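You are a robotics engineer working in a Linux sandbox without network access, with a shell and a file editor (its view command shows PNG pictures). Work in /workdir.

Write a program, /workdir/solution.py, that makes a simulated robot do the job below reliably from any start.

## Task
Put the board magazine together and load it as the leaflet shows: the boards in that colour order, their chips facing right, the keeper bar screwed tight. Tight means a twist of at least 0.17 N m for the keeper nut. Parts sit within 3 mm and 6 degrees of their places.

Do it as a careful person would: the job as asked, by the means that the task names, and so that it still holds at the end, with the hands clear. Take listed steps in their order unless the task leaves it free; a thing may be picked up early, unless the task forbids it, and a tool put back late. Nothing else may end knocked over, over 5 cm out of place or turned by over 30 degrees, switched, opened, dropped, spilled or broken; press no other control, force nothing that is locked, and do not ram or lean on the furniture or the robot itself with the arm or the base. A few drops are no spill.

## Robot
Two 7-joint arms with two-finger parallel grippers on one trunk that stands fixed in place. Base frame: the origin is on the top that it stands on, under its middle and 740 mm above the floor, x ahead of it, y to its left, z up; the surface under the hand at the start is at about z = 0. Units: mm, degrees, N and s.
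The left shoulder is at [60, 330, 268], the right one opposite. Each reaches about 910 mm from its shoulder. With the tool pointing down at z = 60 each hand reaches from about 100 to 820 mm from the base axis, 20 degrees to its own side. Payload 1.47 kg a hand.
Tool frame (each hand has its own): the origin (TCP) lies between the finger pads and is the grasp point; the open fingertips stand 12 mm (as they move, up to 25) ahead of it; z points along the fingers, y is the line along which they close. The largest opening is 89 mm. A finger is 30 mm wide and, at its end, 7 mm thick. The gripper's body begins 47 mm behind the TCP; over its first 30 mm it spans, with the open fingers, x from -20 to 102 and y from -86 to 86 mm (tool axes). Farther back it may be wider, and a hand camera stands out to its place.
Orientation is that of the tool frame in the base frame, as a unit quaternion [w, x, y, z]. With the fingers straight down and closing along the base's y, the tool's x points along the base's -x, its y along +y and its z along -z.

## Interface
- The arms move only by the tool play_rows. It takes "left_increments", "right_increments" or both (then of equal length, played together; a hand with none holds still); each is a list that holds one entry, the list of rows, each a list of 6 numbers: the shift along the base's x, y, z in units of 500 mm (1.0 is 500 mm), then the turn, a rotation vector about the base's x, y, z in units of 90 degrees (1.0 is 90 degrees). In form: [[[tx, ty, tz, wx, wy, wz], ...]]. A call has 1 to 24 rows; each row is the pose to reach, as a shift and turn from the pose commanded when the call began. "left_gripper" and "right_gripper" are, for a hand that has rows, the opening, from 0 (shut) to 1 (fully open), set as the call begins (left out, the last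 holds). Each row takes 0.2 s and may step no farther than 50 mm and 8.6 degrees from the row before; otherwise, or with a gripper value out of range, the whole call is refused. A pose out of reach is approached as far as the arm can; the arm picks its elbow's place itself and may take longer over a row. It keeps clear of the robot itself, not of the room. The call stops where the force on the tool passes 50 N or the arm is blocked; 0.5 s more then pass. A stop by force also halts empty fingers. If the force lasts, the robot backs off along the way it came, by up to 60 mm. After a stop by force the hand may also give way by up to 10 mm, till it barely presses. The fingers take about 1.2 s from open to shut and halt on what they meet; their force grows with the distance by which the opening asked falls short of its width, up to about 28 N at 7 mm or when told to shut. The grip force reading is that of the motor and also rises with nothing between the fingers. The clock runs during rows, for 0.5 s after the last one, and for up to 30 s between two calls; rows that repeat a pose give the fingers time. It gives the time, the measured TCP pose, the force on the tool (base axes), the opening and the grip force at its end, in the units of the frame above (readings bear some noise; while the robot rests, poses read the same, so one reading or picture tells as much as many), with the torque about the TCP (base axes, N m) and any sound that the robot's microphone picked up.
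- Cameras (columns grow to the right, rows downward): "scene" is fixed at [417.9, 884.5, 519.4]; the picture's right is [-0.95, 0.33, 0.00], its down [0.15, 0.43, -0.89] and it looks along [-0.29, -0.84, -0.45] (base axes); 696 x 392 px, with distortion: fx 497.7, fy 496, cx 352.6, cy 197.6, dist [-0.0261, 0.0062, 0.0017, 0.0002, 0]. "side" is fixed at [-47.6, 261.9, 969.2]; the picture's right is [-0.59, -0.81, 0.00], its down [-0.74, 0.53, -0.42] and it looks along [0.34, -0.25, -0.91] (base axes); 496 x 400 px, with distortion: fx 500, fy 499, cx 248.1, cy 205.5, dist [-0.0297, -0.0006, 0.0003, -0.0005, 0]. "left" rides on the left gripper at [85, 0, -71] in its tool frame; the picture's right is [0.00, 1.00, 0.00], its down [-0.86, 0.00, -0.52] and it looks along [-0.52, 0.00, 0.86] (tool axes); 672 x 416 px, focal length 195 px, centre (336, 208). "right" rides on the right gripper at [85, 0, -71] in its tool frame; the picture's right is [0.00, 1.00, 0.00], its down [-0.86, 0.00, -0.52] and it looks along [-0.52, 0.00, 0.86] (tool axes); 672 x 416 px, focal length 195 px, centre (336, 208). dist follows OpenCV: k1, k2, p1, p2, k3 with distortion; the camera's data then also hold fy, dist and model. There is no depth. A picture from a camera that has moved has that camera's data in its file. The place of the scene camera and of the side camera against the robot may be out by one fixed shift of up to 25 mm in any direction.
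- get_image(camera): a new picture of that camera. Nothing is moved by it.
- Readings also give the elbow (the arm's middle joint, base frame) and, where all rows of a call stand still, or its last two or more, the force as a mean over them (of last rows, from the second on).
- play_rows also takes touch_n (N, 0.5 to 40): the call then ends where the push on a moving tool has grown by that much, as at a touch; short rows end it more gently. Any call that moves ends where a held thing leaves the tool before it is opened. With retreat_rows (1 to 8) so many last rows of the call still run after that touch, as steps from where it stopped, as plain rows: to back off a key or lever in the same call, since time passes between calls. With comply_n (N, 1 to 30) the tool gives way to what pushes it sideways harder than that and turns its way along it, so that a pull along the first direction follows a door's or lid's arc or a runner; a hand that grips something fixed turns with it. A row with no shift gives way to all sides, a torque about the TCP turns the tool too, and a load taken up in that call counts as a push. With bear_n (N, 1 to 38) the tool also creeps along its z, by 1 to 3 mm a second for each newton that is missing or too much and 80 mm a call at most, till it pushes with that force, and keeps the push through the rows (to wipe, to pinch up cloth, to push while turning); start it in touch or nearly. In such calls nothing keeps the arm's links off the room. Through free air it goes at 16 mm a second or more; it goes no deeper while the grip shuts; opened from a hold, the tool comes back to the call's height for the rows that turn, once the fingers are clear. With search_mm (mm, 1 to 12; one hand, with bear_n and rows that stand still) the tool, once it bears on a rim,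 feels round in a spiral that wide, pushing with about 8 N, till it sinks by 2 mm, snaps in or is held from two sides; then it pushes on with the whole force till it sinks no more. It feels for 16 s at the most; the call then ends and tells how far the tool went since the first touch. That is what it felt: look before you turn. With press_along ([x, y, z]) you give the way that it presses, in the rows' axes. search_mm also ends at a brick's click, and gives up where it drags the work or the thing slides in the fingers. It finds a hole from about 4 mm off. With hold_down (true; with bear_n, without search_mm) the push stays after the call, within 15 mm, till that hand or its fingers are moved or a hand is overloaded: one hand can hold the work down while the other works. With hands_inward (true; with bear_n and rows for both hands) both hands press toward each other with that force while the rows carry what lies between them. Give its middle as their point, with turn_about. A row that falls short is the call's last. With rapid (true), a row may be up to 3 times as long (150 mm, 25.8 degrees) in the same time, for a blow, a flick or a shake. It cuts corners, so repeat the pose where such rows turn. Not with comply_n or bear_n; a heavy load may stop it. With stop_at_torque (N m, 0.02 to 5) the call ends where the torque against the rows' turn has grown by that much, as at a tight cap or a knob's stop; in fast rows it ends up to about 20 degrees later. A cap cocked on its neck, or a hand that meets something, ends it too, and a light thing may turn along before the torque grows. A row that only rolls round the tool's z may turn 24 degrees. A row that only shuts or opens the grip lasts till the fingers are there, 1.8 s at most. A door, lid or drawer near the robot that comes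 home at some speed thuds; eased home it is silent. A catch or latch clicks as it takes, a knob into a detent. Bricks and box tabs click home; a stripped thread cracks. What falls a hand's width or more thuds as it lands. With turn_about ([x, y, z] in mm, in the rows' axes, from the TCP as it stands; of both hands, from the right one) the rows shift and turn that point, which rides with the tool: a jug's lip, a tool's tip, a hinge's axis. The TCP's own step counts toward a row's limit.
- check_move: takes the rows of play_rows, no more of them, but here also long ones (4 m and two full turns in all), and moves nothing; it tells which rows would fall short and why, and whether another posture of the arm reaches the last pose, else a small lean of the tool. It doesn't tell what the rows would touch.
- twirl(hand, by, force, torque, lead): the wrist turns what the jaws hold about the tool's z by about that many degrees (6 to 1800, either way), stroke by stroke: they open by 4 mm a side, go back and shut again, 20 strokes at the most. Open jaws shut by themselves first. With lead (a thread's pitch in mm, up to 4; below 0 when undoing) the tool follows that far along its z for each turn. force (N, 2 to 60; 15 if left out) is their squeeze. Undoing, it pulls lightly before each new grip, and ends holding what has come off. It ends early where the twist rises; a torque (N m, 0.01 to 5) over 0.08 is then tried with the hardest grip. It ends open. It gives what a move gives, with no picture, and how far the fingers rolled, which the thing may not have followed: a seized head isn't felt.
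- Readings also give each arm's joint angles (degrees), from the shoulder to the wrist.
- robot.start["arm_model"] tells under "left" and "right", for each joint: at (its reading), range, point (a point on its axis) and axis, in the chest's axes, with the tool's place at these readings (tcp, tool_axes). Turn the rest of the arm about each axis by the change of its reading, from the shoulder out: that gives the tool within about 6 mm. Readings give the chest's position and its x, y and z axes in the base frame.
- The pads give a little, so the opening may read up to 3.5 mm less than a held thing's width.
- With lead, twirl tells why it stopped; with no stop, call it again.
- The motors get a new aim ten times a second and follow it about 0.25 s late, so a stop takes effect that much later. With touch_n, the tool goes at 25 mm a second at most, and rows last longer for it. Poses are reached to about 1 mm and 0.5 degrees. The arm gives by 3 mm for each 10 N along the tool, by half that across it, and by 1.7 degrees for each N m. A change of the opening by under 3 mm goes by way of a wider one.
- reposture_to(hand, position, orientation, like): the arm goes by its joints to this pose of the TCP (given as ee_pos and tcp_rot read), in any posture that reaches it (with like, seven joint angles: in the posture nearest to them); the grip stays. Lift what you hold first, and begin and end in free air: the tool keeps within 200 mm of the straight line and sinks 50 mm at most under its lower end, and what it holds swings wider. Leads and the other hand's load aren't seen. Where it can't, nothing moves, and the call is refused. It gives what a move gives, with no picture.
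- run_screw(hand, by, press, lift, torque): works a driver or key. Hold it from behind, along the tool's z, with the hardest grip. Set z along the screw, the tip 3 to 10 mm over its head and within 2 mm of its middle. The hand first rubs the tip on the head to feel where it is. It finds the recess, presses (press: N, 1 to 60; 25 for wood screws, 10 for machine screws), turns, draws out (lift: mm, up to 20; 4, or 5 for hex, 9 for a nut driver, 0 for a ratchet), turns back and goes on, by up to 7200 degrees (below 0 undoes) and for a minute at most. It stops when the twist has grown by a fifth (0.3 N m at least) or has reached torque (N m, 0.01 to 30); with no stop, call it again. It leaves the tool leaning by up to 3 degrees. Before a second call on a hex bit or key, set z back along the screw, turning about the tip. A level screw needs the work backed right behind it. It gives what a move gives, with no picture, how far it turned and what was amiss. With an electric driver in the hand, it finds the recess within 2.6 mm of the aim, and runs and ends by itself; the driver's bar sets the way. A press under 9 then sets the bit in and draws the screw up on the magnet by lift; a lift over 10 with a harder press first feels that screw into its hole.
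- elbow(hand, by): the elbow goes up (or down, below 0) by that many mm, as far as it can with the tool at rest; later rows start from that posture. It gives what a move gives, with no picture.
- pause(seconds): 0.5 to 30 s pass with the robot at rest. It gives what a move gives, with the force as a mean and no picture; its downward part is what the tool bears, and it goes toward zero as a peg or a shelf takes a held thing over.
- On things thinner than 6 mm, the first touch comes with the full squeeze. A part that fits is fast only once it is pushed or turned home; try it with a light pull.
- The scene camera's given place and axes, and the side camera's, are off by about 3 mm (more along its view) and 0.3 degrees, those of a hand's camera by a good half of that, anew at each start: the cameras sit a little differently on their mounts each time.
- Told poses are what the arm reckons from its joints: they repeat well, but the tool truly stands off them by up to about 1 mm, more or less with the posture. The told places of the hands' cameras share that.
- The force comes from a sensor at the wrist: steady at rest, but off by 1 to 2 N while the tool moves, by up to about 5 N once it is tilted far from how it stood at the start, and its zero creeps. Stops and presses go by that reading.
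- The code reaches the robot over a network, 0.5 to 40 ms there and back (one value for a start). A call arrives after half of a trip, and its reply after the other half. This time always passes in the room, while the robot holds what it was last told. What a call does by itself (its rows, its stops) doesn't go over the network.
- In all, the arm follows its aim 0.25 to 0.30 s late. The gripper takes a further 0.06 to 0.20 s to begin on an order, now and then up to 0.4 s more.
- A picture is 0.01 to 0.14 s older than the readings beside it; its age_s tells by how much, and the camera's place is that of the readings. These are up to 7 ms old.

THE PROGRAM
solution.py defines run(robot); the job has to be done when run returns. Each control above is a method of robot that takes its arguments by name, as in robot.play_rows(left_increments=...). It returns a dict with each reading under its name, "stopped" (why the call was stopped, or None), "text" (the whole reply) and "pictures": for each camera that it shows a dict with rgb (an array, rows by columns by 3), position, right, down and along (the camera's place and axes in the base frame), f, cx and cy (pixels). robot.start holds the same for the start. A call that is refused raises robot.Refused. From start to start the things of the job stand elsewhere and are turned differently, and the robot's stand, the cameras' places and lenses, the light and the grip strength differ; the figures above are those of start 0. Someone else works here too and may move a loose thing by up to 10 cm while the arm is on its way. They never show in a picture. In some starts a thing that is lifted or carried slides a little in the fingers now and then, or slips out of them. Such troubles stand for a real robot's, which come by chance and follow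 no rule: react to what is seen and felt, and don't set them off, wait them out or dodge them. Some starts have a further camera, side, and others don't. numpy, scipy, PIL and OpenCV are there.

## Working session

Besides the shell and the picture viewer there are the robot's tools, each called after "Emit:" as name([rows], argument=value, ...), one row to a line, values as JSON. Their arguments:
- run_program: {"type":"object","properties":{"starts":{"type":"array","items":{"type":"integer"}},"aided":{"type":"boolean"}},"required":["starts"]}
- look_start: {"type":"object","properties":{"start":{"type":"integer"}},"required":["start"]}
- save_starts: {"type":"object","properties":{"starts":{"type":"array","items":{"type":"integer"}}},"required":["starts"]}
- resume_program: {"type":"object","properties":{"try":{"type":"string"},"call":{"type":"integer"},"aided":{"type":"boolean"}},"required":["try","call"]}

Start 0 reads:
t: 0.0
left_ee_pos: [452.0, 238.5, 263.0]
left_tcp_rot: [-0.001, 0.001, 1.0, 0.002]
left_contact_force: [0.0, 0.0, 0.0]
left_torque: [0.0, 0.0, 0.0]
left_opening: 88.8
left_finger_force: 0.0
left_joint angles: [78.2, -27.0, -55.4, 124.6, -23.2, 73.1, -147.1]
left_elbow: [79.9, 443.2, 542.9]
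right_ee_pos: [364.3, -143.3, 337.0]
right_tcp_rot: [0.0, -0.001, 1.0, 0.0]
right_contact_force: [0.0, 0.0, 0.0]
right_torque: [0.0, 0.0, 0.0]
right_opening: 88.8
right_finger_force: 0.0
right_joint angles: [60.2, -26.0, -22.4, 121.9, -9.7, 82.5, -138.9]
right_elbow: [34.9, -413.9, 552.9]
chest position: [-0.0, 0.2, 268.1]
chest axes: [[1.0, 0.0004, 0.0], [-0.0004, 1.0, 0.0], [0.0, 0.0, 1.0]]
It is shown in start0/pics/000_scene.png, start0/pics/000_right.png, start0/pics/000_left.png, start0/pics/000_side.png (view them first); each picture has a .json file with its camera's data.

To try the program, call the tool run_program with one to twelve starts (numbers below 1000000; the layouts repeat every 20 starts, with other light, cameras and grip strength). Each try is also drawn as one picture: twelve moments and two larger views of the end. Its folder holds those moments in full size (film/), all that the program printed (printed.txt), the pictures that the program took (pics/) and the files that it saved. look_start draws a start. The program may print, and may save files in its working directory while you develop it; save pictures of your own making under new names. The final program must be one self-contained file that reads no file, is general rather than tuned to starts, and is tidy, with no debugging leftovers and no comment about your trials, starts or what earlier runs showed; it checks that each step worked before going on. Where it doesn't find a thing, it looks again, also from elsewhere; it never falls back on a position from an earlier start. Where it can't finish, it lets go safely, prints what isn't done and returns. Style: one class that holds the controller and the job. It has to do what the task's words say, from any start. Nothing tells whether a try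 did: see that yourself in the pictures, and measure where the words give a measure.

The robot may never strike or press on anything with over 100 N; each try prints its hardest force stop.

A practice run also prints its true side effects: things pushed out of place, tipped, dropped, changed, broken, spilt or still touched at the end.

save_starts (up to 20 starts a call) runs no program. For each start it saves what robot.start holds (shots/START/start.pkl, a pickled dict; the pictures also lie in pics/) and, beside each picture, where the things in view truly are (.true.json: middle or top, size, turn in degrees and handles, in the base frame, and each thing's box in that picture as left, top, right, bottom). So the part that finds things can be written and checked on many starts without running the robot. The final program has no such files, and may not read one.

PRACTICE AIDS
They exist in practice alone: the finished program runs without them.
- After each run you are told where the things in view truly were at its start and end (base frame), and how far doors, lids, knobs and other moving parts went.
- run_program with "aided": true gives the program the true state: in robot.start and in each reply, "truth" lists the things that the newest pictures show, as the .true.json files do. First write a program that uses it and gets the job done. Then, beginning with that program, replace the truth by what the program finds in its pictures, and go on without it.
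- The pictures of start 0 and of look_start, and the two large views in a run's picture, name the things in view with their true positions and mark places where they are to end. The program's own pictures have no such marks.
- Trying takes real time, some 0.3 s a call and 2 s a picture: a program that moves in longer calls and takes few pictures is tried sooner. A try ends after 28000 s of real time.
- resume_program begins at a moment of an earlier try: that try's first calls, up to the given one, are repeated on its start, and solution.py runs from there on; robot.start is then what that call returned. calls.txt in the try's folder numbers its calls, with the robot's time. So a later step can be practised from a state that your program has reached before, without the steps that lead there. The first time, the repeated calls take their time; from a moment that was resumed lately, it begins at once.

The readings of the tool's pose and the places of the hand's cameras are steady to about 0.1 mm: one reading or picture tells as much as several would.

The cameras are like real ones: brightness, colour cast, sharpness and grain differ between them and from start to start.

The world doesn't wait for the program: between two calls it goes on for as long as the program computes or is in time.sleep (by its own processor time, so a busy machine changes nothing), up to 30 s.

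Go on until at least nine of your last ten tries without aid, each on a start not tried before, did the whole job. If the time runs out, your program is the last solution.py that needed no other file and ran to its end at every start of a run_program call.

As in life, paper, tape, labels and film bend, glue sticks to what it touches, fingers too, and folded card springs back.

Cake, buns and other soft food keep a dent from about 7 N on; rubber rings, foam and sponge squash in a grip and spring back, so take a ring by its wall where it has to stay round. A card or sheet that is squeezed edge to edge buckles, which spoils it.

```bash
cd /workdir; ls -laR . | head -50; cat start0/pics/*.json; nproc; free -g; python3 -c "import cv2, scipy, numpy; print(cv2.__version__, scipy.__version__, numpy.__version__)"
```

```text
.:
total 16
drwxr-xr-x  4 agent agent 4096 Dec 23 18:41 .
drwxr-xr-x 22 root  root  4096 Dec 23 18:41 ..
drwxr-xr-x  2 agent agent 4096 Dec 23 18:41 pics
drwxr-xr-x  3 agent agent 4096 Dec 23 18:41 start0

./pics:
total 8
drwxr-xr-x 2 agent agent 4096 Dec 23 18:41 .
drwxr-xr-x 4 agent agent 4096 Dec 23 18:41 ..

./start0:
total 12
drwxr-xr-x 3 agent agent 4096 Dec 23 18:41 .
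drwxr-xr-x 4 agent agent 4096 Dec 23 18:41 ..
drwxr-xr-x 2 agent agent 4096 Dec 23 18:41 pics

./start0/pics:
total 1504
drwxr-xr-x 2 agent agent   4096 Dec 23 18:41 .
drwxr-xr-x 3 agent agent   4096 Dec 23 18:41 ..
-rw-r--r-- 1 agent agent    188 Jan  1  1970 000_left.json
-rw-r--r-- 1 agent agent 360668 Jan  1  1970 000_left.png
-rw-r--r-- 1 agent agent    191 Jan  1  1970 000_right.json
-rw-r--r-- 1 agent agent 432831 Jan  1  1970 000_right.png
-rw-r--r-- 1 agent agent    273 Jan  1  1970 000_scene.json
-rw-r--r-- 1 agent agent 377918 Jan  1  1970 000_scene.png
-rw-r--r-- 1 agent agent    276 Jan  1  1970 000_side.json
-rw-r--r-- 1 agent agent 332051 Jan  1  1970 000_side.png
{"position": [366.3, 238.7, 334.5], "right": [0.002, 1.0, 0.0024], "down": [0.857, -0.0029, 0.5152], "along": [0.5152, 0.001, -0.857], "f": 195.1, "cx": 336.0, "cy": 208.0, "age_s": 0.038}{"position": [279.4, -143.5, 408.9], "right": [-0.0013, 1.0, -0.0011], "down": [0.856, 0.0018, 0.517], "along": [0.517, -0.0003, -0.856], "f": 195.1, "cx": 336.0, "cy": 208.0, "age_s": 0.047}{"position": [417.9, 884.5, 519.4], "right": [-0.9456, 0.3253, 0.0], "down": [0.1473, 0.4282, -0.8916], "along": [-0.2901, -0.8431, -0.4528], "f": 497.7, "cx": 352.6, "cy": 197.6, "fy": 496.0, "dist": [-0.0261, 0.0062, 0.0017, 0.0002, 0], "model": "radial", "age_s": 0.118}{"position": [-47.6, 261.9, 969.2], "right": [-0.5876, -0.8091, 0.0], "down": [-0.7351, 0.5339, -0.4179], "along": [0.3381, -0.2455, -0.9085], "f": 500.0, "cx": 248.1, "cy": 205.5, "fy": 499.0, "dist": [-0.0297, -0.0006, 0.0003, -0.0005, 0], "model": "radial", "age_s": 0.098}2
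               total        used        free      shared  buff/cache   available
Mem:               3           0           3           0           0           3
Swap:              0           0           0
4.12.0 1.16.1 2.3.5
```

View /workdir/start0/pics/000_scene.png

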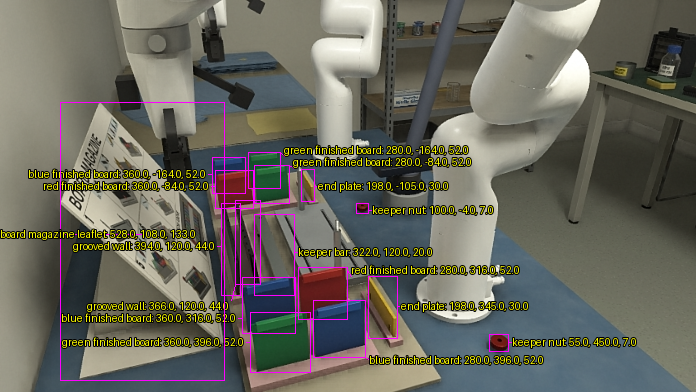

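View /workdir/start0/pics/000_right.png

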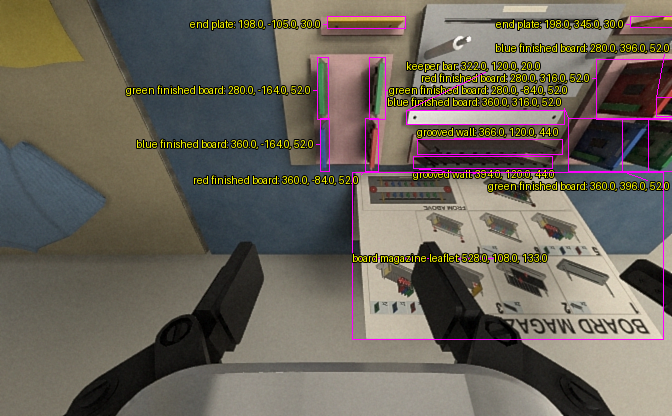

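View /workdir/start0/pics/000_left.png

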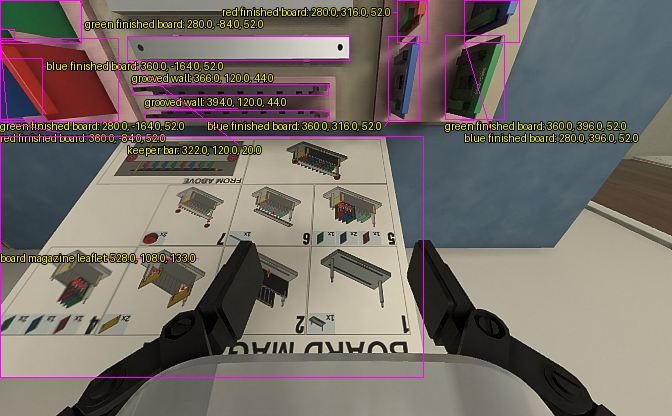

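View /workdir/start0/pics/000_side.png

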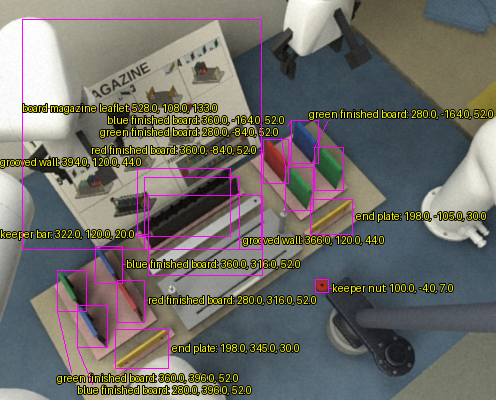

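Emit:
save_starts(starts=[0,1,2,3,4,5,6,7,8,9,10,11,12,13,14,15,16,17,18,19])

```text
shots/0: start.pkl, pics/000_scene.true.json, pics/000_right.true.json, pics/000_left.true.json, pics/000_side.true.json
shots/1: start.pkl, pics/000_scene.true.json, pics/000_right.true.json, pics/000_left.true.json, pics/000_side.true.json
shots/2: start.pkl, pics/000_scene.true.json, pics/000_right.true.json, pics/000_left.true.json, pics/000_side.true.json
shots/3: start.pkl, pics/000_scene.true.json, pics/000_right.true.json, pics/000_left.true.json, pics/000_side.true.json
shots/4: start.pkl, pics/000_scene.true.json, pics/000_right.true.json, pics/000_left.true.json, pics/000_side.true.json
shots/5: start.pkl, pics/000_scene.true.json, pics/000_right.true.json, pics/000_left.true.json, pics/000_side.true.json
shots/6: start.pkl, pics/000_scene.true.json, pics/000_right.true.json, pics/000_left.true.json, pics/000_side.true.json
shots/7: start.pkl, pics/000_scene.true.json, pics/000_right.true.json, pics/000_left.true.json, pics/000_side.true.json
shots/8: start.pkl, pics/000_scene.true.json, pics/000_right.true.json, pics/000_left.true.json, pics/000_side.true.json
shots/9: start.pkl, pics/000_scene.true.json, pics/000_right.true.json, pics/000_left.true.json, pics/000_side.true.json
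shots/10: start.pkl, pics/000_scene.true.json, pics/000_right.true.json, pics/000_left.true.json, pics/000_side.true.json
shots/11: start.pkl, pics/000_scene.true.json, pics/000_right.true.json, pics/000_left.true.json, pics/000_side.true.json
shots/12: start.pkl, pics/000_scene.true.json, pics/000_right.true.json, pics/000_left.true.json, pics/000_side.true.json
shots/13: start.pkl, pics/000_scene.true.json, pics/000_right.true.json, pics/000_left.true.json, pics/000_side.true.json
shots/14: start.pkl, pics/000_scene.true.json, pics/000_right.true.json, pics/000_left.true.json, pics/000_side.true.json
shots/15: start.pkl, pics/000_scene.true.json, pics/000_right.true.json, pics/000_left.true.json, pics/000_side.true.json
shots/16: start.pkl, pics/000_scene.true.json, pics/000_right.true.json, pics/000_left.true.json, pics/000_side.true.json
shots/17: start.pkl, pics/000_scene.true.json, pics/000_right.true.json, pics/000_left.true.json, pics/000_side.true.json
shots/18: start.pkl, pics/000_scene.true.json, pics/000_right.true.json, pics/000_left.true.json, pics/000_side.true.json
shots/19: start.pkl, pics/000_scene.true.json, pics/000_right.true.json, pics/000_left.true.json, pics/000_side.true.json
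```

```bash
cd /workdir; ls shots/0 shots/0/pics; cat shots/0/pics/000_side.true.json; echo; python3 -c "
import pickle
s=pickle.load(open('shots/0/start.pkl','rb'))
for k,v in s.items():
    if k=='pictures':
        for c,p in v.items(): print(c,{a:(b if a!='rgb' else b.shape) for a,b in p.items()})
    else: print(k,':',v)
"
```

```text
shots/0:
pics
start.pkl

shots/0/pics:
000_left.json
000_left.png
000_left.true.json
000_right.json
000_right.png
000_right.true.json
000_scene.json
000_scene.png
000_scene.true.json
000_side.json
000_side.png
000_side.true.json
{"time_s": 0.0, "things": [{"name": "grooved wall", "centre": [394.0, 120.0, 44.0], "size": [216.0, 7.0, 72.0], "yaw": -90.0, "tilt": 3, "foot_top_z": [8.0, 80.0], "box": [137, 168, 230, 236]}, {"name": "grooved wall", "centre": [366.0, 120.0, 44.0], "size": [216.0, 7.0, 72.0], "yaw": 90.0, "tilt": 3, "foot_top_z": [8.0, 80.0], "box": [144, 177, 239, 249]}, {"name": "green finished board", "centre": [360.0, 396.0, 52.0], "size": [72.0, 10.0, 88.0], "yaw": 0.0, "tilt": 4, "foot_top_z": [8.0, 96.0], "box": [57, 270, 86, 311]}, {"name": "green finished board", "centre": [280.0, -84.0, 52.0], "size": [72.0, 10.0, 88.0], "yaw": 0.0, "tilt": 4, "foot_top_z": [8.0, 96.0], "box": [285, 167, 313, 210]}, {"name": "blue finished board", "centre": [360.0, -164.0, 52.0], "size": [72.0, 10.0, 88.0], "yaw": 0.0, "tilt": 4, "foot_top_z": [8.0, 96.0], "box": [291, 120, 318, 163]}, {"name": "red finished board", "centre": [280.0, 316.0, 52.0], "size": [72.0, 10.0, 88.0], "yaw": 0.0, "tilt": 4, "foot_top_z": [8.0, 96.0], "box": [117, 280, 144, 322]}, {"name": "green finished board", "centre": [280.0, -164.0, 52.0], "size": [72.0, 10.0, 88.0], "yaw": 0.0, "tilt": 4, "foot_top_z": [8.0, 96.0], "box": [314, 147, 343, 190]}, {"name":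 "blue finished board", "centre": [280.0, 396.0, 52.0], "size": [72.0, 10.0, 88.0], "yaw": 0.0, "tilt": 4, "foot_top_z": [8.0, 96.0], "box": [77, 305, 107, 347]}, {"name": "blue finished board", "centre": [360.0, 316.0, 52.0], "size": [72.0, 10.0, 88.0], "yaw": 0.0, "tilt": 4, "foot_top_z": [8.0, 96.0], "box": [95, 246, 122, 283]}, {"name": "red finished board", "centre": [360.0, -84.0, 52.0], "size": [72.0, 10.0, 88.0], "yaw": 0.0, "tilt": 4, "foot_top_z": [8.0, 96.0], "box": [263, 139, 288, 183]}, {"name": "end plate", "centre": [198.0, 345.0, 30.0], "size": [104.0, 4.0, 44.0], "yaw": -90.0, "tilt": 0, "foot_top_z": [8.0, 52.0], "box": [115, 329, 168, 368]}, {"name": "end plate", "centre": [198.0, -105.0, 30.0], "size": [104.0, 4.0, 44.0], "yaw": -90.0, "tilt": 0, "foot_top_z": [8.0, 52.0], "box": [310, 199, 352, 234]}, {"name": "keeper bar", "centre": [322.0, 120.0, 20.0], "size": [270.0, 22.0, 8.0], "yaw": -90.0, "tilt": 0, "foot_top_z": [16.0, 24.0], "box": [148, 195, 262, 275]}, {"name": "keeper nut", "centre": [55.0, 450.0, 7.0], "size": [25.0, 24.0, 14.0], "yaw": 145.0, "tilt": 0, "foot_top_z": [0.0, 14.0]}, {"name": "keeper nut", "centre": [100.0, -4.0, 7.0], "size": [25.0, 24.0, 14.0], "yaw": 68.0, "tilt": 0, "foot_top_z": [0.0, 14.0], "box": [315, 279, 328, 292]}, {"name": "board magazine leaflet", "centre": [528.0, 108.0, 133.0], "size": [420.0, 193.0, 265.0], "yaw": -90.0, "tilt": 0, "foot_top_z": [0.0, 265.0], "box": [22, 19, 261, 249]}]}
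stopped : None
text : t: 0.0
left_ee_pos: [452.0, 238.5, 263.0]
left_tcp_rot: [-0.001, 0.001, 1.0, 0.002]
left_contact_force: [0.0, 0.0, 0.0]
left_torque: [0.0, 0.0, 0.0]
left_opening: 88.8
left_finger_force: 0.0
left_joint angles: [78.2, -27.0, -55.4, 124.6, -23.2, 73.1, -147.1]
left_elbow: [79.9, 443.2, 542.9]
right_ee_pos: [364.3, -143.3, 337.0]
right_tcp_rot: [0.0, -0.001, 1.0, 0.0]
right_contact_force: [0.0, 0.0, 0.0]
right_torque: [0.0, 0.0, 0.0]
right_opening: 88.8
right_finger_force: 0.0
right_joint angles: [60.2, -26.0, -22.4, 121.9, -9.7, 82.5, -138.9]
right_elbow: [34.9, -413.9, 552.9]
chest position: [-0.0, 0.2, 268.1]
chest axes: [[1.0, 0.0004, 0.0], [-0.0004, 1.0, 0.0], [0.0, 0.0, 1.0]]
t : 0.0
left_ee_pos : [452.0, 238.5, 263.0]
left_tcp_rot : [-0.001, 0.001, 1.0, 0.002]
left_contact_force : [0.0, 0.0, 0.0]
left_torque : [0.0, 0.0, 0.0]
left_opening : 88.8
left_finger_force : 0.0
left_joint angles : [78.2, -27.0, -55.4, 124.6, -23.2, 73.1, -147.1]
left_elbow : [79.9, 443.2, 542.9]
right_ee_pos : [364.3, -143.3, 337.0]
right_tcp_rot : [0.0, -0.001, 1.0, 0.0]
right_contact_force : [0.0, 0.0, 0.0]
right_torque : [0.0, 0.0, 0.0]
right_opening : 88.8
right_finger_force : 0.0
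right_joint angles : [60.2, -26.0, -22.4, 121.9, -9.7, 82.5, -138.9]
right_elbow : [34.9, -413.9, 552.9]
chest position : [-0.0, 0.2, 268.1]
chest axes : [[1.0, 0.0004, 0.0], [-0.0004, 1.0, 0.0], [0.0, 0.0, 1.0]]
scene {'position': array([417.9, 884.5, 519.4]), 'right': array([-0.9456,  0.3253,  0.    ]), 'down': array([ 0.1473,  0.4282, -0.8916]), 'along': array([-0.2901, -0.8431, -0.4528]), 'f': 497.7, 'cx': 352.6, 'cy': 197.6, 'fy': 496.0, 'dist': array([-0.0261,  0.0062,  0.0017,  0.0002,  0.    ]), 'model': 'radial', 'age_s': 0.118, 'rgb': (392, 696, 3)}
right {'position': array([ 279.4, -143.5,  408.9]), 'right': array([-0.0013,  1.    , -0.0011]), 'down': array([0.856 , 0.0018, 0.517 ]), 'along': array([ 5.17e-01, -3.00e-04, -8.56e-01]), 'f': 195.1, 'cx': 336.0, 'cy': 208.0, 'age_s': 0.047, 'rgb': (416, 672, 3)}
left {'position': array([366.3, 238.7, 334.5]), 'right': array([0.002 , 1.    , 0.0024]), 'down': array([ 0.857 , -0.0029,  0.5152]), 'along': array([ 0.5152,  0.001 , -0.857 ]), 'f': 195.1, 'cx': 336.0, 'cy': 208.0, 'age_s': 0.038, 'rgb': (416, 672, 3)}
side {'position': array([-47.6, 261.9, 969.2]), 'right': array([-0.5876, -0.8091,  0.    ]), 'down': array([-0.7351,  0.5339, -0.4179]), 'along': array([ 0.3381, -0.2455, -0.9085]), 'f': 500.0, 'cx': 248.1, 'cy': 205.5, 'fy': 499.0, 'dist': array([-0.0297, -0.0006,  0.0003, -0.0005,  0.    ]), 'model': 'radial', 'age_s': 0.098, 'rgb': (400, 496, 3)}
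arm_model : {'left': {'at': [78.16, -27.04, -55.39, 124.62, -23.16, 73.14, -147.05], 'range': [[-175.0, 175.0], [-116.0, 118.0], [-175.0, 175.0], [-3.0, 181.0], [-175.0, 175.0], [-95.0, 178.0], [-175.0, 175.0]], 'point': [[60.0, 330.0, 0.0], [60.0, 330.0, 0.0], [32.7, 460.4, 261.0], [80.4, 443.2, 274.6], [388.9, 278.7, 242.2], [388.9, 278.7, 242.2], [452.4, 237.5, 144.9]], 'axis': [[0.0, 0.0, -1.0], [0.9787, 0.2052, 0.0], [0.0933, -0.4449, -0.8907], [0.4056, 0.834, -0.3741], [-0.8013, 0.5213, 0.2936], [0.5459, 0.8379, 0.002], [0.002, -0.0037, 1.0]], 'slides': [False, False, False, False, False, False, False], 'tcp': [452.1, 238.1, -4.9], 'tool_axes': [[-1.0, 0.0023, 0.002], [0.0024, 1.0, 0.0037], [-0.002, 0.0037, -1.0]]}, 'right': {'at': [60.23, -26.04, -22.43, 121.86, -9.72, 82.53, -138.9], 'range': [[-175.0, 175.0], [-116.0, 118.0], [-175.0, 175.0], [-3.0, 181.0], [-175.0, 175.0], [-95.0, 178.0], [-175.0, 175.0]], 'point': [[60.0, -330.0, 0.0], [60.0, -330.0, 0.0], [-3.9, -441.6, 263.3], [35.2, -413.7, 284.6], [307.0, -193.6, 315.9], [307.0, -193.6, 315.9], [364.2, -143.5, 219.0]], 'axis': [[0.0, 0.0, 1.0], [-0.868, 0.4965, 0.0], [-0.218, -0.381, 0.8985], [-0.6321, 0.7565, 0.1675], [0.7466, 0.6525, -0.1296], [-0.6581, 0.753, 0.0001], [0.0003, 0.0004, -1.0]], 'slides': [False, False, False, False, False, False, False], 'tcp': [364.2, -143.5, 69.2], 'tool_axes': [[-1.0, -0.0009, -0.0003], [-0.0009, 1.0, 0.0004], [0.0003, 0.0004, -1.0]]}}
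```

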